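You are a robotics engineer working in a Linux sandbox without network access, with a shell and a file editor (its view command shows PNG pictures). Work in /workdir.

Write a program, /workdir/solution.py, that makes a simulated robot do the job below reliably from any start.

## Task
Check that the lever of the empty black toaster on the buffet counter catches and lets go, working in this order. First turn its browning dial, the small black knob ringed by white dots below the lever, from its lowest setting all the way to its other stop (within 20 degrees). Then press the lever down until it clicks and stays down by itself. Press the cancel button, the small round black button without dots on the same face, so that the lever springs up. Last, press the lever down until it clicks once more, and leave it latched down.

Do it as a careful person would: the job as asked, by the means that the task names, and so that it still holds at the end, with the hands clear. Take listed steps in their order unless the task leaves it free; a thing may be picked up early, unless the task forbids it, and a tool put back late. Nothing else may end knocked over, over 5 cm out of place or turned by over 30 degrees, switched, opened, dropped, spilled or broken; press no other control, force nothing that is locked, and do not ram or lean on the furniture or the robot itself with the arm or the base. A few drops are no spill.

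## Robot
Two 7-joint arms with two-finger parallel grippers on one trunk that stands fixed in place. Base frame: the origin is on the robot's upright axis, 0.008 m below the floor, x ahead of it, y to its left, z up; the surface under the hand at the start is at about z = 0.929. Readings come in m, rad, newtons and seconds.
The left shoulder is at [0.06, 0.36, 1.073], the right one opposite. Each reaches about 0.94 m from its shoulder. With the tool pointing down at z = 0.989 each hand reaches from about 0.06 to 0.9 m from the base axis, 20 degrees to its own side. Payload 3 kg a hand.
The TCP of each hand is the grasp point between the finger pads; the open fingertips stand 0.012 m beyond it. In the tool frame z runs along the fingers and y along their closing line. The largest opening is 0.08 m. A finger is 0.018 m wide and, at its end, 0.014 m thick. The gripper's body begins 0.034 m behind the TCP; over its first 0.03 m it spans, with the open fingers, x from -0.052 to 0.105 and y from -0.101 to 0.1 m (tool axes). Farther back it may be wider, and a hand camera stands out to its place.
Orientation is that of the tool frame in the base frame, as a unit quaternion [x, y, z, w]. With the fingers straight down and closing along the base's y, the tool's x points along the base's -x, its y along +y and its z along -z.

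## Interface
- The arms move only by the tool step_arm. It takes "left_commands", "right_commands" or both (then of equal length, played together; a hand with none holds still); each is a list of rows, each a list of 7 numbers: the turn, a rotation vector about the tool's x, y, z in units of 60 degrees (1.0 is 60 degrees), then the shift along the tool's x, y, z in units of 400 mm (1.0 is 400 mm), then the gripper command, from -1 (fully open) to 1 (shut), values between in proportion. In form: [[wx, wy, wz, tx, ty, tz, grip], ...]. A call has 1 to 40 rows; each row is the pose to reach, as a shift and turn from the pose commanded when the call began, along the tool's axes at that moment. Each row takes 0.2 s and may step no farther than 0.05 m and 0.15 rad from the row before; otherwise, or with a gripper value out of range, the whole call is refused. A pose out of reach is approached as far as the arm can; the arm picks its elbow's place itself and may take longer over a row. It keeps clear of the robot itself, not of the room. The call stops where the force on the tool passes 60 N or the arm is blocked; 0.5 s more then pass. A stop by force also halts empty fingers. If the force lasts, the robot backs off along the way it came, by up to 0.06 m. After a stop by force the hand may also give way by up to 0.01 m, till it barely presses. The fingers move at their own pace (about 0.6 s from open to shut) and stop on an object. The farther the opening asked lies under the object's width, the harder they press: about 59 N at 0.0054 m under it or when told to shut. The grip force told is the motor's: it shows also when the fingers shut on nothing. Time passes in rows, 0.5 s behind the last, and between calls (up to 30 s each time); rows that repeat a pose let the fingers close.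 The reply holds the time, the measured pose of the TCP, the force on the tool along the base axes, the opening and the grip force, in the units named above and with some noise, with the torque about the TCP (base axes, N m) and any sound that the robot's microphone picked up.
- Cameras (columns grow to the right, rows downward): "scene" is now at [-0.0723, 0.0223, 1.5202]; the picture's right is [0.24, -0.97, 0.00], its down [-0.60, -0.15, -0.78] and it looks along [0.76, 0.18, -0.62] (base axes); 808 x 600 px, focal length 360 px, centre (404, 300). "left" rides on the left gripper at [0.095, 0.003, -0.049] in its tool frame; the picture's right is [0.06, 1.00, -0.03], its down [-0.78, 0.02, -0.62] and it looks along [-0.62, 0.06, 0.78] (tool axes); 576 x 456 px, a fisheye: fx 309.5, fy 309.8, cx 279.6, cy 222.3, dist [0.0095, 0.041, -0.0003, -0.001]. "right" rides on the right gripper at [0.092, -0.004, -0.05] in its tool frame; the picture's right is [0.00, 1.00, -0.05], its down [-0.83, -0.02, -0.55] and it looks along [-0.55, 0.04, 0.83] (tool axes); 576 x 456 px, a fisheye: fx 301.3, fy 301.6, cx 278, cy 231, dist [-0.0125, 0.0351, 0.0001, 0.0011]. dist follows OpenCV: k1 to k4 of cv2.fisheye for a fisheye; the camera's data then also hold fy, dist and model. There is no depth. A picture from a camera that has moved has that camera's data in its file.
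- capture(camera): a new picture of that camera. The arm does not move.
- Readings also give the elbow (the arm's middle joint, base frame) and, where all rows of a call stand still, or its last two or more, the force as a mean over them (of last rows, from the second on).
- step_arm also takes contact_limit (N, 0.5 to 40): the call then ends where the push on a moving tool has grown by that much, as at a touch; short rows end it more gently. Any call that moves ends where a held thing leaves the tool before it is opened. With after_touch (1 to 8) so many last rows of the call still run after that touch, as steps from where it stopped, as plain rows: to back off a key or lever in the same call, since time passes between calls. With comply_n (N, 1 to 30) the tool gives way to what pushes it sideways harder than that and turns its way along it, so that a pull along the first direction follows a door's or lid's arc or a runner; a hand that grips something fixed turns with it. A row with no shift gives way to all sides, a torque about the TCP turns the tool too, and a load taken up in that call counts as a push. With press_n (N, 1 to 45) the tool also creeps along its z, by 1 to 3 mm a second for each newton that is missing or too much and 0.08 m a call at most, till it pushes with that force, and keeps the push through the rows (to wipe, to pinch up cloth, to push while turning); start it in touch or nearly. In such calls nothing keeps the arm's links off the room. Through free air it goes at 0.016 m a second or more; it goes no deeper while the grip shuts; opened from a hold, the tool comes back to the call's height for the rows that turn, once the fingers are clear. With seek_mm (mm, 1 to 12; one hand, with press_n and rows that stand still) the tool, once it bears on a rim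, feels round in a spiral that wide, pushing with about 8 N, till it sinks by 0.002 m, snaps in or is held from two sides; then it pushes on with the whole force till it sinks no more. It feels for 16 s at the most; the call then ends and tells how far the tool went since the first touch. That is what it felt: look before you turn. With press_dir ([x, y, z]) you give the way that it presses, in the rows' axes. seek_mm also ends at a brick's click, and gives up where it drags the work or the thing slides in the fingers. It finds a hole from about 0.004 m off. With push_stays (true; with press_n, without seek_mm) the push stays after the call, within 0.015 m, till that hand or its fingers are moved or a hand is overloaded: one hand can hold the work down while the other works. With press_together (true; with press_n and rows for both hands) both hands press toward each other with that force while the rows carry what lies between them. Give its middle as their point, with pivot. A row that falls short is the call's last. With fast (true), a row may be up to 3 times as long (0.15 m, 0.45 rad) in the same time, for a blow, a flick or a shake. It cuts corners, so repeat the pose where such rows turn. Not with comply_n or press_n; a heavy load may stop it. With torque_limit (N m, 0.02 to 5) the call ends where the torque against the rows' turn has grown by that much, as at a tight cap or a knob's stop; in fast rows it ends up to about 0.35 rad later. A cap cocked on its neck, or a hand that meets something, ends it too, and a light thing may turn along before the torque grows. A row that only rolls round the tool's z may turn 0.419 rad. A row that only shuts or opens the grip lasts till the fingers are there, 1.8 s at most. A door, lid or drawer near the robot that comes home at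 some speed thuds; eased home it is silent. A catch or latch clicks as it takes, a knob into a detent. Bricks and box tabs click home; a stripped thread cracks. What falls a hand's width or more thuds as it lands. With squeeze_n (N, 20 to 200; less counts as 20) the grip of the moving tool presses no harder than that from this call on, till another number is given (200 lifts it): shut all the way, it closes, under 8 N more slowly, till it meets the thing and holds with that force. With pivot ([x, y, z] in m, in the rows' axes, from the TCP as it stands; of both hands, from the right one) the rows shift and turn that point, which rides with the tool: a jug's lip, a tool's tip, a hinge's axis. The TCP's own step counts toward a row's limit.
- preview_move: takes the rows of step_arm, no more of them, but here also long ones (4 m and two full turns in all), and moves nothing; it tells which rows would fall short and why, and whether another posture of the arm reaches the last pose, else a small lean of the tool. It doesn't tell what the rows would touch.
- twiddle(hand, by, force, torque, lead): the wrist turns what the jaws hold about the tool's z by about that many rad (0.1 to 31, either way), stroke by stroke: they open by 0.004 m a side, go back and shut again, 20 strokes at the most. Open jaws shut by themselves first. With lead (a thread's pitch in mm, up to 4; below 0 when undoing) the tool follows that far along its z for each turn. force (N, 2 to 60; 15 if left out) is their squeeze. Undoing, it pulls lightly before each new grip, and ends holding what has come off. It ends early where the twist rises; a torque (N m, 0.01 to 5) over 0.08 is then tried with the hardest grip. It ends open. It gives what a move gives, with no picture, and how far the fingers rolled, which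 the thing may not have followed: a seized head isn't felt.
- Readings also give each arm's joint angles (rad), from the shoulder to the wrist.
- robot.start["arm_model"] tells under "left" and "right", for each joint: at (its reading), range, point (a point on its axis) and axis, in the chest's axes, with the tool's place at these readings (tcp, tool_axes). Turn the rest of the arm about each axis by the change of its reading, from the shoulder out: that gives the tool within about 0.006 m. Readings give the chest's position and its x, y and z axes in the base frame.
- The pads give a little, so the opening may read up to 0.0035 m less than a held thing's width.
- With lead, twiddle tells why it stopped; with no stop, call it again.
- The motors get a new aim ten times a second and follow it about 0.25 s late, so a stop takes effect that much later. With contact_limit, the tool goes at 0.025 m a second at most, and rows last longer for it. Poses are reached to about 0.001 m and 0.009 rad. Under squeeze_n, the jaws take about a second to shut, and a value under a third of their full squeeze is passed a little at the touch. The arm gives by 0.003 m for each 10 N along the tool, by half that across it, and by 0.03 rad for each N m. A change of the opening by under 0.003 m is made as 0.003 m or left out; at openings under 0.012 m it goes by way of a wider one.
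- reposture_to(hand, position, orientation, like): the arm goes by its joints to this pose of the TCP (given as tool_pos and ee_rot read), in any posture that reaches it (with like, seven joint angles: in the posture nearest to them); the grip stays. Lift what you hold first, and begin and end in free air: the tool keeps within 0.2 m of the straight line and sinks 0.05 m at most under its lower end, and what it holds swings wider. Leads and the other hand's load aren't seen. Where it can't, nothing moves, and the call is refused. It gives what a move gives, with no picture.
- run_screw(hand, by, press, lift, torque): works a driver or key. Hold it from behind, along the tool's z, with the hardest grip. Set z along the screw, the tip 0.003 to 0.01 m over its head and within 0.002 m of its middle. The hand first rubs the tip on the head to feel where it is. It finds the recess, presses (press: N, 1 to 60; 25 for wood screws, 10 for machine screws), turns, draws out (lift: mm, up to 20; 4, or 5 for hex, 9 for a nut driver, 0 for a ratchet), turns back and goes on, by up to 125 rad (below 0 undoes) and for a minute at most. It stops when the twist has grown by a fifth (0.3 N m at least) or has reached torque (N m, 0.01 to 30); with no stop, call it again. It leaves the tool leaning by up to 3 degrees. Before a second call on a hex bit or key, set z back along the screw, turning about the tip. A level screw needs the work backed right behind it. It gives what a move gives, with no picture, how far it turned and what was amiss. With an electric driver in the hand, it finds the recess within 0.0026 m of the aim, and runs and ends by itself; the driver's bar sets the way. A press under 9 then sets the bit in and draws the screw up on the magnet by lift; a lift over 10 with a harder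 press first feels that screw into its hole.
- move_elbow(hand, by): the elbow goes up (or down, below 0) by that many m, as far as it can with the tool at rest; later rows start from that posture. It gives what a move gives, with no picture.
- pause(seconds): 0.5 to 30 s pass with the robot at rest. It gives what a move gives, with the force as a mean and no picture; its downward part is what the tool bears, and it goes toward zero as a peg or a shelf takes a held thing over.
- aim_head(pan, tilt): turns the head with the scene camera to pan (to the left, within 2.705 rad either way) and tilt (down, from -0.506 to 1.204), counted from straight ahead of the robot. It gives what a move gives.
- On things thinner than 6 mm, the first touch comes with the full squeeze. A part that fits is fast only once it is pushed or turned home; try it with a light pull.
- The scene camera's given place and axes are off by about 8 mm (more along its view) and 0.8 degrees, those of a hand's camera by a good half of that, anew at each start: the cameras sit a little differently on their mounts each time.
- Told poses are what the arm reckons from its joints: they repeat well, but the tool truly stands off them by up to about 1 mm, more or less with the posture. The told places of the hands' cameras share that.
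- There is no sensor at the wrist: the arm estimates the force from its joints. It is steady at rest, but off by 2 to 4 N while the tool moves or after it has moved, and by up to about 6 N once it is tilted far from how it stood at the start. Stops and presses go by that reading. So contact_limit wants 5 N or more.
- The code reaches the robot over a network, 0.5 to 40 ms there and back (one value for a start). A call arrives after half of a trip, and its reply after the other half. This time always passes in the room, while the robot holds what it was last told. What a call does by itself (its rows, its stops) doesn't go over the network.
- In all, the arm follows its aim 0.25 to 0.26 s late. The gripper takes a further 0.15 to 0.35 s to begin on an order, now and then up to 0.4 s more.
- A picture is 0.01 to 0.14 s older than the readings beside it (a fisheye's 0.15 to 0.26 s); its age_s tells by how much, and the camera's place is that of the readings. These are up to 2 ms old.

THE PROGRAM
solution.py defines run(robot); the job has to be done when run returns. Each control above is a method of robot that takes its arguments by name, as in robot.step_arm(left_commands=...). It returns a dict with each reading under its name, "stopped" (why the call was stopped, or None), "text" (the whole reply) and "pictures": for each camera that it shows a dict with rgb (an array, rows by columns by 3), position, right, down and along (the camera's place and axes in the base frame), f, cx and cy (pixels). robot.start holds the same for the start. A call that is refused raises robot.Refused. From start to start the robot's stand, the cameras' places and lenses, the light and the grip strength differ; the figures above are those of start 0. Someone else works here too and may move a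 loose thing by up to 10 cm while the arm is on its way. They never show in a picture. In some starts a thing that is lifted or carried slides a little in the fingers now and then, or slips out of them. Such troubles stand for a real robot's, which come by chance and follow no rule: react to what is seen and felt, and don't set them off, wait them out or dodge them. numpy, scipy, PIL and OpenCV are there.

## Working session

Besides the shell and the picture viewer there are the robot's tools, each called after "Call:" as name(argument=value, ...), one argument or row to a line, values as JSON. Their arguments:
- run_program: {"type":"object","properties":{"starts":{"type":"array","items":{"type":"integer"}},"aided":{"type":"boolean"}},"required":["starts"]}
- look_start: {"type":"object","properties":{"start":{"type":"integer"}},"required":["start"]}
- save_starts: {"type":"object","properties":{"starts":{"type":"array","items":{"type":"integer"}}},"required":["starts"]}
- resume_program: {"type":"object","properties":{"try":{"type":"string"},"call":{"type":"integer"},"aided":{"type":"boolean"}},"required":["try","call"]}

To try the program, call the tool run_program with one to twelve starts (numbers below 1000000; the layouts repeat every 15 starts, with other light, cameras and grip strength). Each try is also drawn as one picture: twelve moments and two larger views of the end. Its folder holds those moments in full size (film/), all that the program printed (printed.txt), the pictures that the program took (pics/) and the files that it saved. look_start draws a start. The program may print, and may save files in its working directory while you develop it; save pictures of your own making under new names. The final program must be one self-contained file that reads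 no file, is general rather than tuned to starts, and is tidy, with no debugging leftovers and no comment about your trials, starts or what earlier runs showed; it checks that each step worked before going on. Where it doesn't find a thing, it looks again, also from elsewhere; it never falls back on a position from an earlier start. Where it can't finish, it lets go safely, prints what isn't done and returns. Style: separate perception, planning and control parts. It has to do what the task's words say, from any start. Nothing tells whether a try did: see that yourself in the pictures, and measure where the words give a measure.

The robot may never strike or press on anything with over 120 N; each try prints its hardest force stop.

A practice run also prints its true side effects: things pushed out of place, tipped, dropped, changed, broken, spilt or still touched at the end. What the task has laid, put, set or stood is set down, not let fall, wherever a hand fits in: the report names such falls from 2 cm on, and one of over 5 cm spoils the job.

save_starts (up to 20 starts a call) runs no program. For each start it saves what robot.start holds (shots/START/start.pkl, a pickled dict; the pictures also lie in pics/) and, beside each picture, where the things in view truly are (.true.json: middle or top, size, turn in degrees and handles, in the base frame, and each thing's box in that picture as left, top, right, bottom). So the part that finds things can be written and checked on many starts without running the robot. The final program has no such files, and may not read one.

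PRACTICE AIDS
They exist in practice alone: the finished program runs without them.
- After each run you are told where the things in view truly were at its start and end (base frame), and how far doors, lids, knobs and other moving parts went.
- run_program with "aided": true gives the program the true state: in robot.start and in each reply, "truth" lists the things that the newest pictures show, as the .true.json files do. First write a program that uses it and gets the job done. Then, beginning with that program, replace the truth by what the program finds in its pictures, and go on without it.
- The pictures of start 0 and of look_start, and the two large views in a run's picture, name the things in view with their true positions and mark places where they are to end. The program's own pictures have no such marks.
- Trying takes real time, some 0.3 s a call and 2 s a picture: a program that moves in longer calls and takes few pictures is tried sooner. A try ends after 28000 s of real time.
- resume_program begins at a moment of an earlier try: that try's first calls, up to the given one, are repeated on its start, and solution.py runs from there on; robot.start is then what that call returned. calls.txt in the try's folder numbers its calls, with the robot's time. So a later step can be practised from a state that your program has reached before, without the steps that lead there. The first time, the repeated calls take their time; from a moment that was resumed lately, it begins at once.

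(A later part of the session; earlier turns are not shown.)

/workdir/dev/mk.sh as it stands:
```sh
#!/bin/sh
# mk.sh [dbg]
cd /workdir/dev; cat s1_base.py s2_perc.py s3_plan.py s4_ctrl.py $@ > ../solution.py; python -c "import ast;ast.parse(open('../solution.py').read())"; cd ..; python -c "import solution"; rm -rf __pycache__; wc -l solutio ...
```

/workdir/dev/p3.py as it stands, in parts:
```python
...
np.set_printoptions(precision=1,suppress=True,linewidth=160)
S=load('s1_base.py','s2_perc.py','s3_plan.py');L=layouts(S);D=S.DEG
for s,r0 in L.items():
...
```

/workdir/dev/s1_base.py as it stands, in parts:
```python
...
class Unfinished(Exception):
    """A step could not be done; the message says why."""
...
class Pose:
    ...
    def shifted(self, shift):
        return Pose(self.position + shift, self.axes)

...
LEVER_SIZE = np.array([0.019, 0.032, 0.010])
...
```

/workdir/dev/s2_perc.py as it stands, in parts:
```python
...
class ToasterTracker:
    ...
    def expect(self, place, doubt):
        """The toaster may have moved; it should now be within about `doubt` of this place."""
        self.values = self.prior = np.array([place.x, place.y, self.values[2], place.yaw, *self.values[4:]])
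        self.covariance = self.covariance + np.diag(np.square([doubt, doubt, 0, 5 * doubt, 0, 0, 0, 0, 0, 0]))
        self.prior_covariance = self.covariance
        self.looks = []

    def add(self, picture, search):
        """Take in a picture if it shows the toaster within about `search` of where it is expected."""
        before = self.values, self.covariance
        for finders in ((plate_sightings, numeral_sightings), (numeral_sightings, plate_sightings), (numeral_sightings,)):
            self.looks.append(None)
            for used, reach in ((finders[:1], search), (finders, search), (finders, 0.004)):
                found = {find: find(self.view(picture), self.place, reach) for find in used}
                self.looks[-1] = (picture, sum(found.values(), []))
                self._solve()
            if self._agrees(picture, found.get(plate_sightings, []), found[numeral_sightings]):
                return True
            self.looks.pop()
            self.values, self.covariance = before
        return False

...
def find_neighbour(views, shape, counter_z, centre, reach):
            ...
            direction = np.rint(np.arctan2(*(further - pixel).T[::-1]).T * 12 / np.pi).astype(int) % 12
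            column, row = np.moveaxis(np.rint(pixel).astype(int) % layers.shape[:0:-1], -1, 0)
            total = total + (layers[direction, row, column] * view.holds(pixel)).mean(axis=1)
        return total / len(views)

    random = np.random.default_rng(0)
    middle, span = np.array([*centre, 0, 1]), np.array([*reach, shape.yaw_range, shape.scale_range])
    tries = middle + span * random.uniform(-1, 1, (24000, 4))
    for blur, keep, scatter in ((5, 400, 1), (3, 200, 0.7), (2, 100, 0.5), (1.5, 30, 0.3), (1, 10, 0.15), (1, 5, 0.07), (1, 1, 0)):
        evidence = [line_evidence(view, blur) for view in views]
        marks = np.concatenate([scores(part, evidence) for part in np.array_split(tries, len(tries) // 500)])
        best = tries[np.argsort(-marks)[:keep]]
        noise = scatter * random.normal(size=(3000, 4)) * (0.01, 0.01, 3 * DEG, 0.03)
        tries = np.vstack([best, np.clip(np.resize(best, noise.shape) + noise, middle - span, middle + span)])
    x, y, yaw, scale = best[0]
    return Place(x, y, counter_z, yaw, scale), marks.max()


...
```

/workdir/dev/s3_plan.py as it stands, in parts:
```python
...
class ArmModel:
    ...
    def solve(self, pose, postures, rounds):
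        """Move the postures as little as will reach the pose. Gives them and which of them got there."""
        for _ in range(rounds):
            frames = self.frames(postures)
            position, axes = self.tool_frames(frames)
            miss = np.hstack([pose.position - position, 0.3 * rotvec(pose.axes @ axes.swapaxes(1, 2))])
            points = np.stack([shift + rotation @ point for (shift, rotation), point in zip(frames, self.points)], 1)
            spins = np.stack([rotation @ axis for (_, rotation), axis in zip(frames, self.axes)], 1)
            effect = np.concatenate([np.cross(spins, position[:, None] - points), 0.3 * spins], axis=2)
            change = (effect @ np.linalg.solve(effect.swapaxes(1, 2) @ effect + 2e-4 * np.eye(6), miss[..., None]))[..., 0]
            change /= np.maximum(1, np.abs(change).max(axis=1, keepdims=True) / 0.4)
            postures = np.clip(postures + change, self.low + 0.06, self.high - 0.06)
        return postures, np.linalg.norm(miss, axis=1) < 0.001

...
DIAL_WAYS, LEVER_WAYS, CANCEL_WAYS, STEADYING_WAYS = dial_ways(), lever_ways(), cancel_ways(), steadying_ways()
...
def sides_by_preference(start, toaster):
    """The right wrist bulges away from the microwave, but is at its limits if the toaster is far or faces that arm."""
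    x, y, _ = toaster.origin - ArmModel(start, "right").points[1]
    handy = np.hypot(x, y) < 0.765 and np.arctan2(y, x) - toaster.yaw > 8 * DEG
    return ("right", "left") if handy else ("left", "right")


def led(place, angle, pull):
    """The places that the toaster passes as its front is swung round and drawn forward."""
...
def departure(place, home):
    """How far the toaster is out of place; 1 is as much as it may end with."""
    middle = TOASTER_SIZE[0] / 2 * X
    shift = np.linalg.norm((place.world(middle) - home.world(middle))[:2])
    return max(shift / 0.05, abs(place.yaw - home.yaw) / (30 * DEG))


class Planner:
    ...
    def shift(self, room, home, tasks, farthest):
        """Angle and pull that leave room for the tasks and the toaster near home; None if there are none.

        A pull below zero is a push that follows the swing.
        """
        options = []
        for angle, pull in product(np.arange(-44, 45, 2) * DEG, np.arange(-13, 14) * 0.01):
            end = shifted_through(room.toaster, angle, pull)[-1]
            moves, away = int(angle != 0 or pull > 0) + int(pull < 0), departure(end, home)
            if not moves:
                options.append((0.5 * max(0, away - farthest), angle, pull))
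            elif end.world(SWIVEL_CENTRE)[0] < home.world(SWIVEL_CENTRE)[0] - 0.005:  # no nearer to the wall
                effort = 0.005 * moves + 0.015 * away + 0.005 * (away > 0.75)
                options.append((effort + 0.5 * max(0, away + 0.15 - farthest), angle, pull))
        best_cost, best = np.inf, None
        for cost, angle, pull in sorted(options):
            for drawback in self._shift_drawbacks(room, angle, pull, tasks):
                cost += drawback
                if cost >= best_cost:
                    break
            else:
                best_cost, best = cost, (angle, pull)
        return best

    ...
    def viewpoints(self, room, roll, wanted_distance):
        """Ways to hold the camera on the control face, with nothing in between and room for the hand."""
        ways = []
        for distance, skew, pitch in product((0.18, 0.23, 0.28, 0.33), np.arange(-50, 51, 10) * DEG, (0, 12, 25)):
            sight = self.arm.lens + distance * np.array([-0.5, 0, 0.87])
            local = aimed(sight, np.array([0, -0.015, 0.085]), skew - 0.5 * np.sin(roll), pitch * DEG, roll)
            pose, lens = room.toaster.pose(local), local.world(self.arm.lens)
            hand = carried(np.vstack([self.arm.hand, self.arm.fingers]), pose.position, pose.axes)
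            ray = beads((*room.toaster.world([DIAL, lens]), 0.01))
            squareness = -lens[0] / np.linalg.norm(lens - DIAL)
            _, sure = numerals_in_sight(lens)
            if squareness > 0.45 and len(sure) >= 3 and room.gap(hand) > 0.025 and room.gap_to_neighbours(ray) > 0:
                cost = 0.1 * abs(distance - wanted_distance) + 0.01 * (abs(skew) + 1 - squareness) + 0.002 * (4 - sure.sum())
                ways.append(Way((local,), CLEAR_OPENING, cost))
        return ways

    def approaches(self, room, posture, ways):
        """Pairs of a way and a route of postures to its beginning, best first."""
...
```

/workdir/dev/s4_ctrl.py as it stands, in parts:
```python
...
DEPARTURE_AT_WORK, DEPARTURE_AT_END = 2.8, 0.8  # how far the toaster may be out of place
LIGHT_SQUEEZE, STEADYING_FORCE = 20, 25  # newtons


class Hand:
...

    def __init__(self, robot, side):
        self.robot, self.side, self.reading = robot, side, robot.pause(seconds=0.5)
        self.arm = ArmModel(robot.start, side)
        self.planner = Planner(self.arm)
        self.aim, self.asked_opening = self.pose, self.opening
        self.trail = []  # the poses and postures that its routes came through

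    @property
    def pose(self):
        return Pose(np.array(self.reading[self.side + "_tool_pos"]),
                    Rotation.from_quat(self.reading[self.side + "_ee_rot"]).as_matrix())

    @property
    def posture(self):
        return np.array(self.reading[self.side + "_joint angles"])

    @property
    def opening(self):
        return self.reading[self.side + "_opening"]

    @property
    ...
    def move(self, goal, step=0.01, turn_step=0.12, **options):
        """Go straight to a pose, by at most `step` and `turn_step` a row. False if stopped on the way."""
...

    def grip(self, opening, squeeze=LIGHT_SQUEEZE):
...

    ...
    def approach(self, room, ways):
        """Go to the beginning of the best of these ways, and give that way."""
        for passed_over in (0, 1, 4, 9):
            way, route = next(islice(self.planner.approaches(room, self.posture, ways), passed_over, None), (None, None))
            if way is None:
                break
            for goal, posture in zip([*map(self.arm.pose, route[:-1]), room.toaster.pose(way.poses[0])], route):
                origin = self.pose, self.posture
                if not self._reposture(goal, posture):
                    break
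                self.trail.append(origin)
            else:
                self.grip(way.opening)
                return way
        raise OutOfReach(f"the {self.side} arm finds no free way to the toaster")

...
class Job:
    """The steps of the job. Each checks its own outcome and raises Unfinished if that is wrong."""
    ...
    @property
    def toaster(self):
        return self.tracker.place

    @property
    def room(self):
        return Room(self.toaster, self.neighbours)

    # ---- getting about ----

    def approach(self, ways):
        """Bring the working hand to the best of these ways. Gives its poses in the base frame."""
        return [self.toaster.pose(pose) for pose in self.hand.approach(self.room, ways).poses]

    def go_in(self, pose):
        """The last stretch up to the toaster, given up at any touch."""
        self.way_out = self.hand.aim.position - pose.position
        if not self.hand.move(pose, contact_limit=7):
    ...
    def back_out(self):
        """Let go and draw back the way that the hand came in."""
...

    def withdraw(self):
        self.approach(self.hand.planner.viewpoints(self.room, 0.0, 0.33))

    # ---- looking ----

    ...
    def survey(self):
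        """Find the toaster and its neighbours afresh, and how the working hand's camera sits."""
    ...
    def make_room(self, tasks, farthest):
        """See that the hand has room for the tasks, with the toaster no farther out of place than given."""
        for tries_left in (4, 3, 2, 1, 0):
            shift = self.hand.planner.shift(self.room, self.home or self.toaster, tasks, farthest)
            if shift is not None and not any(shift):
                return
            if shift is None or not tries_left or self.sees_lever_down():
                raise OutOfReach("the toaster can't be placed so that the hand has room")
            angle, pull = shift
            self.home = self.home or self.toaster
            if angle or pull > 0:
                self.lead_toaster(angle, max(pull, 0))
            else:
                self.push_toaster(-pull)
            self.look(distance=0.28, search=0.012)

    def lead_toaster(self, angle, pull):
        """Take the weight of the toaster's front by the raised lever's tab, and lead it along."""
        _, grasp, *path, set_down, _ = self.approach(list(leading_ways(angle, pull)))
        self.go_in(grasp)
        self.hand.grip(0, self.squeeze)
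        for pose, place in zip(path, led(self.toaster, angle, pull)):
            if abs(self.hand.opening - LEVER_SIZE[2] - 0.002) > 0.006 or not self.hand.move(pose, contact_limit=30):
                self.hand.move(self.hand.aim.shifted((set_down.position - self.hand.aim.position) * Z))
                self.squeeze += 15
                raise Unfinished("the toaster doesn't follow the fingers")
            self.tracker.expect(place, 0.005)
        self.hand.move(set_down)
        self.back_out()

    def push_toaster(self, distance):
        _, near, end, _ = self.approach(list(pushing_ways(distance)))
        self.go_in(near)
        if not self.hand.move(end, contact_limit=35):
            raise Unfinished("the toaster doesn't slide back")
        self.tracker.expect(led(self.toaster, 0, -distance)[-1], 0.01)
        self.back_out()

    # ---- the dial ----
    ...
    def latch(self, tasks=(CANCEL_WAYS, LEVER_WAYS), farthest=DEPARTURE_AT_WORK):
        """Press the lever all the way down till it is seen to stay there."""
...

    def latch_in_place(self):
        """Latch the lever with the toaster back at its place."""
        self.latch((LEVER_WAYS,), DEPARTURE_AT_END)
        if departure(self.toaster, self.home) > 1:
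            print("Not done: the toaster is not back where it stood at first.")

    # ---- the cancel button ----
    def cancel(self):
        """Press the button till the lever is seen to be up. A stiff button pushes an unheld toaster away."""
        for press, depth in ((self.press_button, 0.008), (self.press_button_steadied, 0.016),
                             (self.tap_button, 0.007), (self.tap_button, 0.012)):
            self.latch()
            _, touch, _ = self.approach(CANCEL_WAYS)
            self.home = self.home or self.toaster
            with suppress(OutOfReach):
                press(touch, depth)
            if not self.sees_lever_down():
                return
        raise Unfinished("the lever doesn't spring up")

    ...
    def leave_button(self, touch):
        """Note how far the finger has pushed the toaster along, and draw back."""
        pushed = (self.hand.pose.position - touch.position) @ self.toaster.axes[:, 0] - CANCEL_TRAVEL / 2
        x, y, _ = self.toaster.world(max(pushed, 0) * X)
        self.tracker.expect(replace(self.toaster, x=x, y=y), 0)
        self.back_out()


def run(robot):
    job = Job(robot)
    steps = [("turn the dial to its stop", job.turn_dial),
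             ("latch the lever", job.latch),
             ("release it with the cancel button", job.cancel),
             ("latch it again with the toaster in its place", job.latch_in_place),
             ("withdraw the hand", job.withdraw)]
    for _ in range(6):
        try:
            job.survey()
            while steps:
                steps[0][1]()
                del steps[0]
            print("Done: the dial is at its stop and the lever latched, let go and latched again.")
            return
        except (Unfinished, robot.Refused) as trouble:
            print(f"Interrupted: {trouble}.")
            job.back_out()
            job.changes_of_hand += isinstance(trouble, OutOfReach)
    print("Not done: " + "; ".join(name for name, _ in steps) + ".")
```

```bash
cd /workdir/dev; python - <<'E'
import re
p='s3_plan.py'; s=open(p).read()
s=s.replace("effort = 0.005 * moves + 0.015","effort = 0.005 * moves ** 2 + 0.015")
if not s.startswith("\n\n"): s="\n"+s
open(p,'w').write(s)
p='s4_ctrl.py'; s=open(p).read()
s=s.replace("""            angle, pull = shift
            self.home = self.home or self.toaster
""","""            angle, pull = shift
""")
s=s.replace("""        self.hand.grip(0, self.squeeze)
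        for pose, place in zip(path, led(self.toaster, angle, pull)):
            if abs(self.hand.opening - LEVER_SIZE[2] - 0.002) > 0.006 or not self.hand.move(pose, contact_limit=30):
                self.hand.move(self.hand.aim.shifted((set_down.position - self.hand.aim.position) * Z))
                self.squeeze += 15
                raise Unfinished("the toaster doesn't follow the fingers")
            self.tracker.expect(place, 0.005)
""","""        self.hand.grip(0, self.squeeze)
        for pose, place in zip(path, led(self.toaster, angle, pull)):
            holds = abs(self.hand.opening - LEVER_SIZE[2] - 0.002) < 0.006
            if not (holds and self.hand.move(pose, contact_limit=30)):
                self.hand.move(self.hand.aim.shifted((set_down.position - self.hand.aim.position) * Z))
                self.squeeze += 15
                raise Unfinished("the toaster doesn't follow the fingers")
            self.note_moved(place, 0.005)
""")
s=s.replace("""        self.tracker.expect(led(self.toaster, 0, -distance)[-1], 0.01)
        self.back_out()
""","""        self.note_moved(led(self.toaster, 0, -distance)[-1], 0.01)
        self.back_out()

    def note_moved(self, place, doubt):
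        self.home = self.home or self.toaster
        self.tracker.expect(place, doubt)
""")
s=s.replace("""            self.home = self.home or self.toaster
            with suppress(OutOfReach):""","""            with suppress(OutOfReach):""")
s=s.replace("self.tracker.expect(replace(self.toaster, x=x, y=y), 0)","self.note_moved(replace(self.toaster, x=x, y=y), 0)")
s=s.replace('''    def latch_in_place(self):
        """Latch the lever with the toaster back at its place."""
        self.latch((LEVER_WAYS,), DEPARTURE_AT_END)
        if departure(self.toaster, self.home) > 1:
            print("Not done: the toaster is not back where it stood at first.")
''','''    def latch_and_leave(self):
        """Latch the lever with the toaster back at its place, and draw the hand well away."""
        self.latch((LEVER_WAYS,), DEPARTURE_AT_END)
        self.approach(self.hand.planner.viewpoints(self.room, 0.0, 0.33))
''')
s=s.replace('''    def withdraw(self):
        self.approach(self.hand.planner.viewpoints(self.room, 0.0, 0.33))

''','')
s=s.replace('''    # ---- getting about ----
''','''    @property
    def out_of_place(self):
        return bool(self.home) and (not self.tracker or departure(self.toaster, self.home) > 1)

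    # ---- getting about ----
''')
i=s.index("def run(robot):")
s=s[:i]+'''def run(robot):
    job = Job(robot)
    steps = {"turn the dial to its stop": job.turn_dial,
             "latch the lever": job.latch,
             "release it with the cancel button": job.cancel,
             "latch it again and draw the hand away": job.latch_and_leave}
    to_do = list(steps)
    for _ in range(ROUNDS):
        try:
            job.survey()
            while to_do:
                steps[to_do[0]]()
                del to_do[0]
            break
        except (Unfinished, robot.Refused) as trouble:
            print(f"Interrupted: {trouble}.")
            job.back_out()
            job.changes_of_hand += isinstance(trouble, OutOfReach)
    if job.out_of_place:
        to_do.append("put the toaster back where it stood")
    if to_do:
        print("Not done: " + "; ".join(to_do) + ".")
    else:
        print("Done: the dial is at its stop, and the lever latched, let go and latched again.")
'''
s=s.replace("LIGHT_SQUEEZE, STEADYING_FORCE = 20, 25  # newtons\n","LIGHT_SQUEEZE, STEADYING_FORCE = 20, 25  # newtons\nROUNDS = 6  # after any trouble the job is taken up again with a fresh survey\n")
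open(p,'w').write(s)
E
./mk.sh; awk 'length>120{print FILENAME": "FNR": "length}' s1_base.py s2_perc.py s3_plan.py s4_ctrl.py; cat p3.py
```

```text
1240 solution.py
s2_perc.py: 182: 122
s2_perc.py: 278: 131
s3_plan.py: 125: 123
s3_plan.py: 214: 121
s3_plan.py: 347: 125
s4_ctrl.py: 61: 121
from lay import *
import time,sys
np.set_printoptions(precision=1,suppress=True,linewidth=160)
S=load('s1_base.py','s2_perc.py','s3_plan.py');L=layouts(S);D=S.DEG
for s,r0 in L.items():
  st=pickle.load(open(f'../shots/{s}/start.pkl','rb'))
  for h in sys.argv[1:] or S.sides_by_preference(st,r0.toaster)[:1]:
    arm=S.ArmModel(st,h);P=S.Planner(arm);q=np.array(st[h+'_joint angles']);r=r0;t0=time.time();o=[]
    q=arm.solve(S.aimed(np.zeros(3),r.toaster.origin+(-.2,0,.35),0,70*D,np.pi),q[None],30)[0][0]
    def go(ways,tag):
        global q
        for w,rt in P.approaches(r,q,ways):
            q=rt[-1];Q=[q]
            for p in w.poses[1:]: q=arm.solve(r.toaster.pose(p),q[None],8)[0][0];Q.append(q)
            Q=np.array(Q);g=r.gap(arm.bulk(Q,False)).min();sl=arm.slack(Q).min();hg=r.gap_to_neighbours(arm.bulk(Q,True)).min()
            o.append('%s%d'%(tag,len(rt))+('(h%d)'%(hg*1e3) if hg<.015 else '')+('(g%d)'%(g*1e3) if g<.02 else '')+('(s%.2f)'%sl if sl<.15 else ''));return
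        o.append(tag+'FAIL')
    for roll in (-50,0,50): go(P.viewpoints(r,roll*D,.18),'v')
    for tasks,far in (((S.DIAL_WAYS,S.CANCEL_WAYS,S.LEVER_WAYS),2.8),((S.LEVER_WAYS,),.8)):
        for k in range(4):
            sh=P.shift(r,r0.toaster,tasks,far)
            if sh is None: o.append('NOSHIFT');break
            if not any(sh): break
            o.append('[%d %d]'%(round(sh[0]/D),round(sh[1]*1e3)))
            if sh[0] or sh[1]>0: sh=(sh[0],max(sh[1],0));go(S.leading_ways(*sh),'S')
            else: go(S.pushing_ways(-sh[1]),'P')
            o.append('b%d'%(1e3*r.gap_to_neighbours(np.array([(*p,.045) for pl in S.led(r.toaster,*sh)[1:] for p in pl.world([(x,y,.1) for x in np.linspace(.045,.225,19) for y in (-.04,.04)])]))+6))
            r=S.replace(r,toaster=S.led(r.toaster,*sh)[-1]);o.append('dep%.1f'%S.departure(r.toaster,r0.toaster))
        for tag,ways in zip('DCL'[-len(tasks):],tasks): go(P.viewpoints(r,0,.18),'v');go(ways,tag)
    print(s,h[0],' '.join(o).replace('v1 ',''),'%.0fs'%(time.time()-t0))
```

```bash
cd /workdir/dev; python - <<'E'
def sub(p,*pairs):
    s=open(p).read()
    for a,b in pairs:
        assert s.count(a)==1,a
        s=s.replace(a,b)
    open(p,'w').write(s)
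sub('s2_perc.py',
("""        for finders in ((plate_sightings, numeral_sightings), (numeral_sightings, plate_sightings), (numeral_sightings,)):
""","""        plate, numerals = plate_sightings, numeral_sightings
        for finders in ((plate, numerals), (numerals, plate), (numerals,)):
"""),
("found.get(plate_sightings, []), found[numeral_sightings]","found.get(plate, []), found[numerals]"),
("""    for blur, keep, scatter in ((5, 400, 1), (3, 200, 0.7), (2, 100, 0.5), (1.5, 30, 0.3), (1, 10, 0.15), (1, 5, 0.07), (1, 1, 0)):
""","""    stages = (5, 400, 1), (3, 200, 0.7), (2, 100, 0.5), (1.5, 30, 0.3), (1, 10, 0.15), (1, 5, 0.07), (1, 1, 0)
    for blur, keep, scatter in stages:
"""))
sub('s3_plan.py',
("""            change = (effect @ np.linalg.solve(effect.swapaxes(1, 2) @ effect + 2e-4 * np.eye(6), miss[..., None]))[..., 0]
""","""            damped = effect.swapaxes(1, 2) @ effect + 2e-4 * np.eye(6)
            change = (effect @ np.linalg.solve(damped, miss[..., None]))[..., 0]
"""),
('''"""The right wrist bulges away from the microwave, but is at its limits if the toaster is far or faces that arm."""''',
 '''"""The right wrist bulges away from the microwave, but is cramped if the toaster is far or faces that arm."""'''),
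("""                cost = 0.1 * abs(distance - wanted_distance) + 0.01 * (abs(skew) + 1 - squareness) + 0.002 * (4 - sure.sum())
""","""                slant = abs(skew) + 1 - squareness
                cost = 0.1 * abs(distance - wanted_distance) + 0.01 * slant + 0.002 * (4 - sure.sum())
"""))
sub('s4_ctrl.py',
("""            way, route = next(islice(self.planner.approaches(room, self.posture, ways), passed_over, None), (None, None))
""","""            approaches = self.planner.approaches(room, self.posture, ways)
            way, route = next(islice(approaches, passed_over, None), (None, None))
"""))
E
./mk.sh dbg.py; awk 'length>120{print FILENAME": "FNR": "length}' s1_base.py s2_perc.py s3_plan.py s4_ctrl.py; time python p3.py
```

```text
1297 solution.py
s3_plan.py: 215: 121
0 l v2 v3 [-12 20] S5 b44 dep0.7 v2 D3(h14)(s0.11) C1 L1 L1 9s
1 r v3 D3 C1 L1 L1 4s
2 r v3 v7 [-12 10] S1 b23 dep0.6 v2 D1 C1 L1 L1 7s
3 r v3 [-6 10] S1 b45 dep0.3 v2 D1 C1(h14) L1 L1 8s
4 r v3 v2 [-2 10] S2 b24 dep0.2 v2 D1 C1 L1 L1 6s
5 l v2 v3 [-26 50] S5(h11) b10 dep1.5 v2 D1 C1 L1 [12 -40] S4 b21 dep1.2 [0 -40] P1 b51 dep0.6 L3 15s
6 r v5 [-2 10] S2 b42 dep0.2 v2 D1 C1 L1 L1 7s
7 r v3 D3(h10) C1 L1 L1 4s
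8 r v3 v6 [-10 10] S1 b20 dep0.5 v2 D1 C1 L1 L1 6s
9 r v3 v2 v3 [8 10] S1 b35 dep0.4 v2 D1 C1 L1 L1 8s
10 l v2 [-6 120] S5 b9 dep2.4 v2 D1 C1 L1 [0 -100] P2(h12) b9 dep0.4 v3 L3 12s
11 r v5 v4 [-8 20] S1 b3 dep0.5 v2 D1(h8) C1(h13) L1 L1 6s
12 l v2 v3 [-14 10] S3 b40 dep0.6 v2 D1 C1 L1 L1 6s
13 l v5 v7 [38 10] S6(h0) b12 dep1.6 v2 D1 C1 L1 [-28 0] S2 b18 dep0.5 v2 L3 28s
14 l v2 v2 [30 20] S4(h6) b10 dep1.4 v2 D1 C1 L1 [-20 0] S4 b14 dep0.6 v2 L3 21s
real	2m28.925s
user	2m28.189s
sys	0m0.111s
```

Call:
run_program(
  starts=[30,31,32,34,35,36,37,39,40,41,42,43],
  aided=true,
)

```text
start 30: the program ran to its end; ended at 293 s after 162 calls; force stops 0; side effects: none; picture: runs/025_start30/film.png
truly, at the start (base frame, m): toaster browning dial middle [0.813, 0.307, 0.966], turned to 0.0 degrees (shut 0.0, open 250.0); toaster lever middle [0.903, 0.376, 1.055], slid to -0.0 (shut 0.0, open 0.076); microwave door middle [0.74, 0.016, 1.082], turned to 0.0 degrees (shut 0.0, open 100.0); breakfast plate middle [0.878, 0.11, 1.251], turned -118.0 degrees; breakfast plate middle [0.878, 0.108, 1.245], turned -124.0 degrees; breakfast plate middle [0.877, 0.109, 1.238], turned -122.0 degrees; breakfast plate middle [0.877, 0.109, 1.231], turned -119.0 degrees; microwave time dial middle [0.722, -0.235, 1.088], turned to 0.0 degrees (shut 0.0, open 330.0); dispenser napkin middle [0.886, -0.134, 1.313], its own corners [[0.83, -0.061, 1.313], [0.831, -0.2, 1.314], [0.939, -0.205, 1.314], [0.938, -0.066, 1.315]], 100% lying open; wrapped napkin refill middle [0.886, -0.131, 1.275], turned -88.0 degrees; napkin dispenser middle [0.886, -0.131, 1.304], turned -88.0 degrees; dispenser napkin middle [0.89, -0.134, 1.312], its own corners [[0.834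, -0.061, 1.312], [0.835, -0.2, 1.312], [0.943, -0.205, 1.314], [0.942, -0.066, 1.312]], 100% lying open; wrapped napkin bundle middle [0.886, -0.131, 1.405], turned -88.0 degrees
truly, at the end (base frame, m): toaster browning dial middle [0.801, 0.313, 0.966], turned to 250.0 degrees (shut 0.0, open 250.0); toaster lever middle [0.89, 0.383, 0.979], slid to 0.0754 (shut 0.0, open 0.076); toaster cancel button middle [0.781, 0.369, 0.966], slid to -0.0 (shut 0.0, open 0.002); microwave door middle [0.74, 0.016, 1.082], turned to 0.0 degrees (shut 0.0, open 100.0); breakfast plate middle [0.877, 0.109, 1.231], turned -119.0 degrees; breakfast plate middle [0.877, 0.109, 1.238], turned -122.0 degrees; breakfast plate middle [0.878, 0.108, 1.245], turned -124.0 degrees; breakfast plate middle [0.878, 0.11, 1.251], turned -118.0 degrees; toaster middle [0.918, 0.396, 1.023], turned -67.0 degrees; microwave turntable middle [0.92, 0.013, 0.977], turned to 0.0 degrees (shut 0.0, open 90.0); stirrer drawer middle [0.732, 0.48, 0.765], slid to 0.0 (shut 0.0, open 0.38); tea caddy middle [0.789, 0.613, 0.991], turned -78.0 degrees; wire tea rack middle [0.788, 0.613, 1.051], turned -78.0 degrees
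truly, parts that move: toaster browning dial turns from 0 (shut) to 250 (open) degrees: 0 at the start, 0 to 250 on the way, 250 at the end; toaster lever slides from 0 (shut) to 76 (open) mm: -0 at the start, -0 to 75.4 on the way, 75.4 at the end; microwave door turns from 0 (shut) to 100 (open) degrees: 0 at the start, 0 to 0 on the way, 0 at the end; microwave time dial turns from 0 (shut) to 330 (open) degrees: 0 at the start, 0 to 0 on the way, 0 at the end; toaster cancel button slides from 0 (shut) to 2 (open) mm: -0 at the start, -0 to 2 on the way, -0 at the end; stirrer drawer slides from 0 (shut) to 380 (open) mm: 0 at the start, 0 to 0 on the way, 0 at the end; microwave turntable turns from 0 (shut) to 90 (open) degrees: 0 at the start, 0 to 0 on the way, 0 at the end; microwave stop button slides from 0 (shut) to 2 (open) mm: -0 at the start, -0 to -0 on the way, -0 at the end
Done: the dial is at its stop, and the lever latched, let go and latched again.

start 31: the program ran to its end; ended at 218 s after 129 calls; force stops 0; side effects: none; picture: runs/025_start31/film.png
truly, at the start (base frame, m): toaster browning dial middle [0.64, 0.017, 0.951], turned to 0.0 degrees (shut 0.0, open 250.0); toaster lever middle [0.742, 0.067, 1.039], slid to -0.0 (shut 0.0, open 0.076); toaster cancel button middle [0.632, 0.077, 0.951], slid to -0.0 (shut 0.0, open 0.002); microwave door middle [0.605, -0.318, 1.066], turned to 0.0 degrees (shut 0.0, open 100.0); breakfast plate middle [0.845, -0.209, 1.236], turned -87.0 degrees; breakfast plate middle [0.846, -0.21, 1.229], turned -93.0 degrees; breakfast plate middle [0.845, -0.21, 1.223], turned -91.0 degrees; breakfast plate middle [0.845, -0.209, 1.216], turned -88.0 degrees; napkin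 dispenser middle [0.762, -0.453, 1.294], turned -84.0 degrees; wrapped napkin refill middle [0.762, -0.453, 1.263], turned -84.0 degrees; dispenser napkin middle [0.762, -0.456, 1.304], its own corners [[0.701, -0.388, 1.304], [0.712, -0.527, 1.304], [0.82, -0.523, 1.305], [0.809, -0.385, 1.305]], 100% lying open; dispenser napkin middle [0.766, -0.456, 1.303], its own corners [[0.705, -0.388, 1.303], [0.716, -0.526, 1.303], [0.824, -0.523, 1.304], [0.813, -0.385, 1.303]], 100% lying open; wrapped napkin bundle middle [0.762, -0.453, 1.403], turned -84.0 degrees; microwave turntable middle [0.786, -0.308, 0.961], turned to 0.0 degrees (shut 0.0, open 90.0); tea caddy middle [0.658, 0.27, 0.973], turned -80.0 degrees; microwave time dial middle [0.607, -0.569, 1.072], turned to 0.0 degrees (shut 0.0, open 330.0)
truly, at the end (base frame, m): toaster browning dial middle [0.639, 0.018, 0.951], turned to 250.0 degrees (shut 0.0, open 250.0); toaster lever middle [0.741, 0.067, 0.964], slid to 0.0754 (shut 0.0, open 0.076); toaster cancel button middle [0.631, 0.077, 0.951], slid to -0.0 (shut 0.0, open 0.002); tea sachet middle [0.625, 0.231, 0.928], turned -81.0 degrees; microwave door middle [0.605, -0.318, 1.066], turned to 0.0 degrees (shut 0.0, open 100.0); toaster middle [0.771, 0.072, 1.008], turned -80.0 degrees; stirrer drawer middle [0.563, 0.144, 0.75], slid to 0.0 (shut 0.0, open 0.38); tea caddy middle [0.658, 0.27, 0.973], turned -80.0 degrees; tea sachet middle [0.614, 0.295, 0.928], turned -80.0 degrees; wire tea rack middle [0.658, 0.27, 1.033], turned -80.0 degrees; tea sachet middle [0.703, 0.244, 0.928], turned -81.0 degrees; tea sachet middle [0.693, 0.308, 0.928], turned -80.0 degrees
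truly, parts that move: toaster browning dial turns from 0 (shut) to 250 (open) degrees: 0 at the start, 0 to 250 on the way, 250 at the end; toaster lever slides from 0 (shut) to 76 (open) mm: -0 at the start, -0 to 75.4 on the way, 75.4 at the end; toaster cancel button slides from 0 (shut) to 2 (open) mm: -0 at the start, -0 to 2 on the way, -0 at the end; microwave door turns from 0 (shut) to 100 (open) degrees: 0 at the start, 0 to 0 on the way, 0 at the end; microwave turntable turns from 0 (shut) to 90 (open) degrees: 0 at the start, 0 to 0 on the way, 0 at the end; microwave time dial turns from 0 (shut) to 330 (open) degrees: 0 at the start, 0 to 0 on the way, 0 at the end; stirrer drawer slides from 0 (shut) to 380 (open) mm: 0 at the start, 0 to 0 on the way, 0 at the end
Done: the dial is at its stop, and the lever latched, let go and latched again.

start 32: the program ran to its end; ended at 241 s after 147 calls; force stops 0; side effects: none; picture: runs/025_start32/film.png
truly, at the start (base frame, m): toaster browning dial middle [0.669, 0.03, 0.963], turned to 0.0 degrees (shut 0.0, open 250.0); toaster lever middle [0.758, 0.1, 1.052], slid to -0.0 (shut 0.0, open 0.076); toaster cancel button middle [0.649, 0.087, 0.963], slid to -0.0 (shut 0.0, open 0.002); breakfast plate middle [0.761, -0.164, 1.248], turned -127.0 degrees; breakfast plate middle [0.761, -0.165, 1.242], turned -133.0 degrees; breakfast plate middle [0.761, -0.165, 1.235], turned -131.0 degrees; breakfast plate middle [0.761, -0.165, 1.228], turned -128.0 degrees; microwave door middle [0.627, -0.26, 1.079], turned to 0.0 degrees (shut 0.0, open 100.0); wrapped napkin refill middle [0.782, -0.397, 1.276], turned -84.0 degrees; dispenser napkin middle [0.782, -0.4,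 1.317], its own corners [[0.721, -0.331, 1.317], [0.732, -0.47, 1.317], [0.839, -0.467, 1.318], [0.829, -0.329, 1.319]], 100% lying open; napkin dispenser middle [0.782, -0.397, 1.307], turned -84.0 degrees; dispenser napkin middle [0.786, -0.399, 1.316], its own corners [[0.725, -0.331, 1.316], [0.735, -0.469, 1.316], [0.843, -0.467, 1.318], [0.833, -0.328, 1.316]], 100% lying open; microwave time dial middle [0.625, -0.511, 1.085], turned to 0.0 degrees (shut 0.0, open 330.0); tea caddy middle [0.696, 0.345, 0.985], turned -89.0 degrees; wire tea rack middle [0.696, 0.345, 1.036], turned -89.0 degrees; microwave turntable middle [0.807, -0.251, 0.974], turned to 0.0 degrees (shut 0.0, open 90.0)
truly, at the end (base frame, m): toaster browning dial middle [0.633, 0.08, 0.963], turned to 250.0 degrees (shut 0.0, open 250.0); toaster lever middle [0.736, 0.128, 0.976], slid to 0.0754 (shut 0.0, open 0.076); toaster cancel button middle [0.627, 0.14, 0.963], slid to -0.0 (shut 0.0, open 0.002); toaster middle [0.767, 0.133, 1.02], turned -80.0 degrees; tea sachet middle [0.657, 0.31, 0.94], turned -89.0 degrees; microwave door middle [0.627, -0.26, 1.079], turned to 0.0 degrees (shut 0.0, open 100.0); stirrer drawer middle [0.589, 0.202, 0.762], slid to 0.0 (shut 0.0, open 0.38); tea caddy middle [0.696, 0.345, 0.985], turned -89.0 degrees; wire tea rack middle [0.696, 0.345, 1.036], turned -89.0 degrees; tea sachet middle [0.656, 0.379, 0.94], turned -89.0 degrees; tea sachet middle [0.736, 0.311, 0.94], turned -89.0 degrees; breakfast plate middle [0.761, -0.165, 1.228], turned -128.0 degrees
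truly, parts that move: toaster browning dial turns from 0 (shut) to 250 (open) degrees: 0 at the start, 0 to 250 on the way, 250 at the end; toaster lever slides from 0 (shut) to 76 (open) mm: -0 at the start, -0 to 75.4 on the way, 75.4 at the end; toaster cancel button slides from 0 (shut) to 2 (open) mm: -0 at the start, -0 to 1.4 on the way, -0 at the end; microwave door turns from 0 (shut) to 100 (open) degrees: 0 at the start, 0 to 0 on the way, 0 at the end; microwave time dial turns from 0 (shut) to 330 (open) degrees: 0 at the start, 0 to 0 on the way, 0 at the end; microwave turntable turns from 0 (shut) to 90 (open) degrees: 0 at the start, 0 to 0 on the way, 0 at the end; stirrer drawer slides from 0 (shut) to 380 (open) mm: 0 at the start, 0 to 0 on the way, 0 at the end
Done: the dial is at its stop, and the lever latched, let go and latched again.

start 34: the program ran to its end; ended at 215 s after 127 calls; force stops 0; side effects: none; picture: runs/025_start34/film.png
truly, at the start (base frame, m): toaster browning dial middle [0.679, 0.021, 0.965], turned to 0.0 degrees (shut 0.0, open 250.0); toaster lever middle [0.783, 0.066, 1.054], slid to -0.0 (shut 0.0, open 0.076); toaster cancel button middle [0.674, 0.081, 0.965], slid to -0.0 (shut 0.0, open 0.002); breakfast plate middle [0.783, -0.211, 1.25], turned -112.0 degrees; breakfast plate middle [0.783, -0.212, 1.244], turned -118.0 degrees; breakfast plate middle [0.782, -0.212, 1.237], turned -116.0 degrees; breakfast plate middle [0.782, -0.212, 1.23], turned -113.0 degrees; microwave door middle [0.637, -0.302, 1.081], turned to 0.0 degrees (shut 0.0, open 100.0); wrapped napkin refill middle [0.789, -0.443, 1.278], turned -86.0 degrees; dispenser napkin middle [0.788, -0.446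, 1.32], its own corners [[0.73, -0.376, 1.32], [0.736, -0.515, 1.32], [0.844, -0.516, 1.321], [0.838, -0.377, 1.321]], 100% lying open; napkin dispenser middle [0.789, -0.443, 1.309], turned -86.0 degrees; dispenser napkin middle [0.792, -0.446, 1.319], its own corners [[0.734, -0.376, 1.319], [0.74, -0.515, 1.319], [0.848, -0.515, 1.32], [0.842, -0.377, 1.319]], 100% lying open; microwave time dial middle [0.628, -0.553, 1.087], turned to 0.0 degrees (shut 0.0, open 330.0); tea caddy middle [0.65, 0.297, 0.988], turned -104.0 degrees; tea sachet middle [0.603, 0.275, 0.942], turned -105.0 degrees; microwave turntable middle [0.818, -0.299, 0.976], turned to 0.0 degrees (shut 0.0, open 90.0)
truly, at the end (base frame, m): toaster browning dial middle [0.679, 0.021, 0.965], turned to 250.0 degrees (shut 0.0, open 250.0); toaster lever middle [0.783, 0.066, 0.978], slid to 0.0754 (shut 0.0, open 0.076); toaster cancel button middle [0.674, 0.081, 0.965], slid to -0.0 (shut 0.0, open 0.002); tea sachet middle [0.603, 0.275, 0.942], turned -105.0 degrees; microwave door middle [0.637, -0.302, 1.081], turned to 0.0 degrees (shut 0.0, open 100.0); tea sachet middle [0.68, 0.255, 0.942], turned -105.0 degrees; tea caddy middle [0.65, 0.297, 0.988], turned -104.0 degrees; wire tea rack middle [0.649, 0.298, 1.049], turned -104.0 degrees; toaster middle [0.814, 0.07, 1.022], turned -82.0 degrees; stirrer drawer middle [0.613, 0.161, 0.764], slid to 0.0 (shut 0.0, open 0.38); tea sachet middle [0.619, 0.339, 0.942], turned -105.0 degrees; breakfast plate middle [0.782, -0.212, 1.23], turned -113.0 degrees; tea sachet middle [0.697, 0.32, 0.942], turned -104.0 degrees; breakfast plate middle [0.782, -0.212, 1.237], turned -116.0 degrees; breakfast plate middle [0.783, -0.212,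 1.244], turned -118.0 degrees; breakfast plate middle [0.783, -0.211, 1.25], turned -112.0 degrees
truly, parts that move: toaster browning dial turns from 0 (shut) to 250 (open) degrees: 0 at the start, 0 to 250 on the way, 250 at the end; toaster lever slides from 0 (shut) to 76 (open) mm: -0 at the start, -0 to 75.4 on the way, 75.4 at the end; toaster cancel button slides from 0 (shut) to 2 (open) mm: -0 at the start, -0 to 2 on the way, -0 at the end; microwave door turns from 0 (shut) to 100 (open) degrees: 0 at the start, 0 to 0 on the way, 0 at the end; microwave time dial turns from 0 (shut) to 330 (open) degrees: 0 at the start, 0 to 0 on the way, 0 at the end; microwave turntable turns from 0 (shut) to 90 (open) degrees: 0 at the start, 0 to 0 on the way, 0 at the end; stirrer drawer slides from 0 (shut) to 380 (open) mm: 0 at the start, 0 to 0 on the way, 0 at the end
Done: the dial is at its stop, and the lever latched, let go and latched again.

start 35: the program ran to its end; ended at 398 s after 236 calls; force stops 0; side effects: none; picture: runs/025_start35/film.png
truly, at the start (base frame, m): toaster browning dial middle [0.728, 0.171, 0.966], turned to 0.0 degrees (shut 0.0, open 250.0); toaster lever middle [0.793, 0.264, 1.054], slid to -0.0 (shut 0.0, open 0.076); microwave door middle [0.616, -0.083, 1.081], turned to 0.0 degrees (shut 0.0, open 100.0); dispenser napkin middle [0.759, -0.236, 1.317], its own corners [[0.704, -0.162, 1.317], [0.702, -0.301, 1.318], [0.81, -0.308, 1.318], [0.812, -0.169, 1.319]], 100% lying open; napkin dispenser middle [0.759, -0.233, 1.307], turned -89.0 degrees; wrapped napkin refill middle [0.759, -0.233, 1.277], turned -89.0 degrees; dispenser napkin middle [0.763, -0.236, 1.316], its own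 corners [[0.708, -0.162, 1.316], [0.706, -0.301, 1.316], [0.814, -0.308, 1.318], [0.816, -0.169, 1.316]], 100% lying open; wrapped napkin bundle middle [0.759, -0.233, 1.413], turned -89.0 degrees; microwave time dial middle [0.593, -0.333, 1.087], turned to -0.0 degrees (shut 0.0, open 330.0); breakfast plate middle [0.839, 0.017, 1.25], turned -141.0 degrees; breakfast plate middle [0.839, 0.016, 1.244], turned -147.0 degrees; breakfast plate middle [0.838, 0.016, 1.237], turned -145.0 degrees; breakfast plate middle [0.839, 0.016, 1.23], turned -142.0 degrees; microwave stop button middle [0.602, -0.311, 0.978], slid to -0.0 (shut 0.0, open 0.002); tea sachet middle [0.652, 0.451, 0.943], turned -66.0 degrees
truly, at the end (base frame, m): toaster browning dial middle [0.664, 0.212, 0.966], turned to 250.0 degrees (shut 0.0, open 250.0); toaster lever middle [0.751, 0.286, 0.978], slid to 0.0754 (shut 0.0, open 0.076); toaster cancel button middle [0.642, 0.268, 0.966], slid to -0.0 (shut 0.0, open 0.002); microwave door middle [0.616, -0.083, 1.081], turned to 0.0 degrees (shut 0.0, open 100.0); toaster middle [0.779, 0.299, 1.023], turned -65.0 degrees; microwave turntable middle [0.797, -0.09, 0.976], turned to 0.0 degrees (shut 0.0, open 90.0); breakfast plate middle [0.839, 0.016, 1.23], turned -142.0 degrees; breakfast plate middle [0.838, 0.016, 1.237], turned -145.0 degrees; breakfast plate middle [0.839, 0.016, 1.244], turned -147.0 degrees; breakfast plate middle [0.839, 0.017, 1.25], turned -141.0 degrees; stirrer drawer middle [0.619, 0.381, 0.764], slid to 0.0 (shut 0.0, open 0.38)
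truly, parts that move: toaster browning dial turns from 0 (shut) to 250 (open) degrees: 0 at the start, 0 to 250 on the way, 250 at the end; toaster lever slides from 0 (shut) to 76 (open) mm: -0 at the start, -0 to 75.4 on the way, 75.4 at the end; microwave door turns from 0 (shut) to 100 (open) degrees: 0 at the start, 0 to 0 on the way, 0 at the end; microwave time dial turns from 0 (shut) to 330 (open) degrees: -0 at the start, -0 to -0 on the way, -0 at the end; microwave stop button slides from 0 (shut) to 2 (open) mm: -0 at the start, -0 to -0 on the way, -0 at the end; microwave turntable turns from 0 (shut) to 90 (open) degrees: 0 at the start, 0 to 0 on the way, 0 at the end; toaster cancel button slides from 0 (shut) to 2 (open) mm: -0 at the start, -0 to 2 on the way, -0 at the end; stirrer drawer slides from 0 (shut) to 380 (open) mm: 0 at the start, 0 to 0 on the way, 0 at the end
Interrupted: the toaster doesn't slide back.
Done: the dial is at its stop, and the lever latched, let go and latched again.

start 36: the program ran to its end; ended at 231 s after 146 calls; force stops 0; side effects: none; picture: runs/025_start36/film.png
truly, at the start (base frame, m): toaster browning dial middle [0.662, 0.025, 0.951], turned to 0.0 degrees (shut 0.0, open 250.0); toaster lever middle [0.763, 0.077, 1.039], slid to -0.0 (shut 0.0, open 0.076); microwave door middle [0.619, -0.304, 1.066], turned to 0.0 degrees (shut 0.0, open 100.0); breakfast plate middle [0.808, -0.205, 1.236], turned -43.0 degrees; breakfast plate middle [0.809, -0.206, 1.229], turned -49.0 degrees; breakfast plate middle [0.809, -0.206, 1.222], turned -47.0 degrees; breakfast plate middle [0.809, -0.206, 1.216], turned -44.0 degrees; tea caddy middle [0.632, 0.29, 0.975], turned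 -84.0 degrees; wire tea rack middle [0.631, 0.29, 1.022], turned -84.0 degrees; tea sachet middle [0.589, 0.321, 0.927], turned -84.0 degrees; wrapped napkin bundle middle [0.773, -0.443, 1.39], turned -86.0 degrees; tea sachet middle [0.596, 0.252, 0.927], turned -84.0 degrees; dispenser napkin middle [0.772, -0.446, 1.297], its own corners [[0.713, -0.377, 1.297], [0.72, -0.515, 1.298], [0.828, -0.515, 1.299], [0.821, -0.377, 1.299]], 100% lying open; napkin dispenser middle [0.773, -0.443, 1.288], turned -86.0 degrees; dispenser napkin middle [0.776, -0.446, 1.296], its own corners [[0.717, -0.376, 1.296], [0.724, -0.515, 1.296], [0.832, -0.515, 1.298], [0.825, -0.376, 1.296]], 100% lying open; wrapped napkin refill middle [0.773, -0.443, 1.259], turned -86.0 degrees
truly, at the end (base frame, m): toaster browning dial middle [0.649, 0.032, 0.951], turned to 249.9 degrees (shut 0.0, open 250.0); toaster lever middle [0.751, 0.08, 0.964], slid to 0.0754 (shut 0.0, open 0.076); toaster cancel button middle [0.642, 0.092, 0.951], slid to -0.0 (shut 0.0, open 0.002); tea sachet middle [0.596, 0.252, 0.927], turned -84.0 degrees; tea caddy middle [0.632, 0.29, 0.975], turned -84.0 degrees; microwave door middle [0.619, -0.304, 1.066], turned to 0.0 degrees (shut 0.0, open 100.0); wire tea rack middle [0.631, 0.29, 1.022], turned -84.0 degrees; toaster middle [0.782, 0.086, 1.008], turned -80.0 degrees; tea sachet middle [0.589, 0.321, 0.927], turned -84.0 degrees; tea sachet middle [0.674, 0.26, 0.927], turned -84.0 degrees; stirrer drawer middle [0.591, 0.159, 0.75], slid to 0.0 (shut 0.0, open 0.38); tea sachet middle [0.668, 0.329, 0.927], turned -84.0 degrees
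truly, parts that move: toaster browning dial turns from 0 (shut) to 250 (open) degrees: 0 at the start, 0 to 250 on the way, 249.9 at the end; toaster lever slides from 0 (shut) to 76 (open) mm: -0 at the start, -0 to 75.4 on the way, 75.4 at the end; microwave door turns from 0 (shut) to 100 (open) degrees: 0 at the start, 0 to 0 on the way, 0 at the end; microwave time dial turns from 0 (shut) to 330 (open) degrees: 0 at the start, 0 to 0 on the way, 0 at the end; microwave turntable turns from 0 (shut) to 90 (open) degrees: 0 at the start, 0 to 0 on the way, 0 at the end; stirrer drawer slides from 0 (shut) to 380 (open) mm: 0 at the start, 0 to 0 on the way, 0 at the end; toaster cancel button slides from 0 (shut) to 2 (open) mm: -0 at the start, -0 to 2 on the way, -0 at the end
Done: the dial is at its stop, and the lever latched, let go and latched again.

start 37: the program ran to its end; ended at 264 s after 156 calls; force stops 0; side effects: none; picture: runs/025_start37/film.png
truly, at the start (base frame, m): toaster browning dial middle [0.644, -0.022, 0.955], turned to 0.0 degrees (shut 0.0, open 250.0); toaster lever middle [0.753, 0.011, 1.043], slid to -0.0 (shut 0.0, open 0.076); toaster cancel button middle [0.646, 0.038, 0.955], slid to -0.0 (shut 0.0, open 0.002); breakfast plate middle [0.704, -0.256, 1.24], turned -92.0 degrees; breakfast plate middle [0.704, -0.257, 1.233], turned -99.0 degrees; breakfast plate middle [0.704, -0.257, 1.227], turned -97.0 degrees; breakfast plate middle [0.704, -0.256, 1.22], turned -94.0 degrees; microwave door middle [0.558, -0.342, 1.07], turned to 0.0 degrees (shut 0.0, open 100.0); wrapped napkin refill middle [0.69, -0.502, 1.267], turned -94.0 degrees; napkin dispenser middle [0.69, -0.502,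 1.297], turned -94.0 degrees; dispenser napkin middle [0.69, -0.505, 1.307], its own corners [[0.641, -0.427, 1.307], [0.628, -0.566, 1.307], [0.735, -0.581, 1.308], [0.747, -0.443, 1.309]], 100% lying open; dispenser napkin middle [0.694, -0.505, 1.306], its own corners [[0.644, -0.428, 1.306], [0.632, -0.566, 1.306], [0.739, -0.581, 1.308], [0.751, -0.443, 1.306]], 100% lying open; microwave turntable middle [0.738, -0.362, 0.965], turned to 0.0 degrees (shut 0.0, open 90.0); tea caddy middle [0.689, 0.257, 0.976], turned -96.0 degrees; tea sachet middle [0.646, 0.228, 0.932], turned -97.0 degrees; wire tea rack middle [0.689, 0.257, 1.031], turned -96.0 degrees
truly, at the end (base frame, m): toaster browning dial middle [0.644, -0.022, 0.955], turned to 250.0 degrees (shut 0.0, open 250.0); toaster lever middle [0.752, 0.011, 0.968], slid to 0.0754 (shut 0.0, open 0.076); toaster cancel button middle [0.646, 0.038, 0.955], slid to -0.0 (shut 0.0, open 0.002); microwave door middle [0.558, -0.342, 1.07], turned to 0.0 degrees (shut 0.0, open 100.0); tea sachet middle [0.646, 0.228, 0.932], turned -97.0 degrees; toaster middle [0.783, 0.012, 1.012], turned -88.0 degrees; stirrer drawer middle [0.595, 0.12, 0.754], slid to 0.0 (shut 0.0, open 0.38); tea caddy middle [0.689, 0.257, 0.976], turned -96.0 degrees; wire tea rack middle [0.689, 0.257, 1.031], turned -96.0 degrees; breakfast plate middle [0.704, -0.256, 1.22], turned -94.0 degrees; breakfast plate middle [0.704, -0.257, 1.227], turned -97.0 degrees; tea sachet middle [0.653, 0.294, 0.932], turned -96.0 degrees; breakfast plate middle [0.704, -0.257, 1.233], turned -99.0 degrees; breakfast plate middle [0.704, -0.256, 1.24], turned -92.0 degrees; tea sachet middle [0.726, 0.219, 0.932], turned -97.0 degrees
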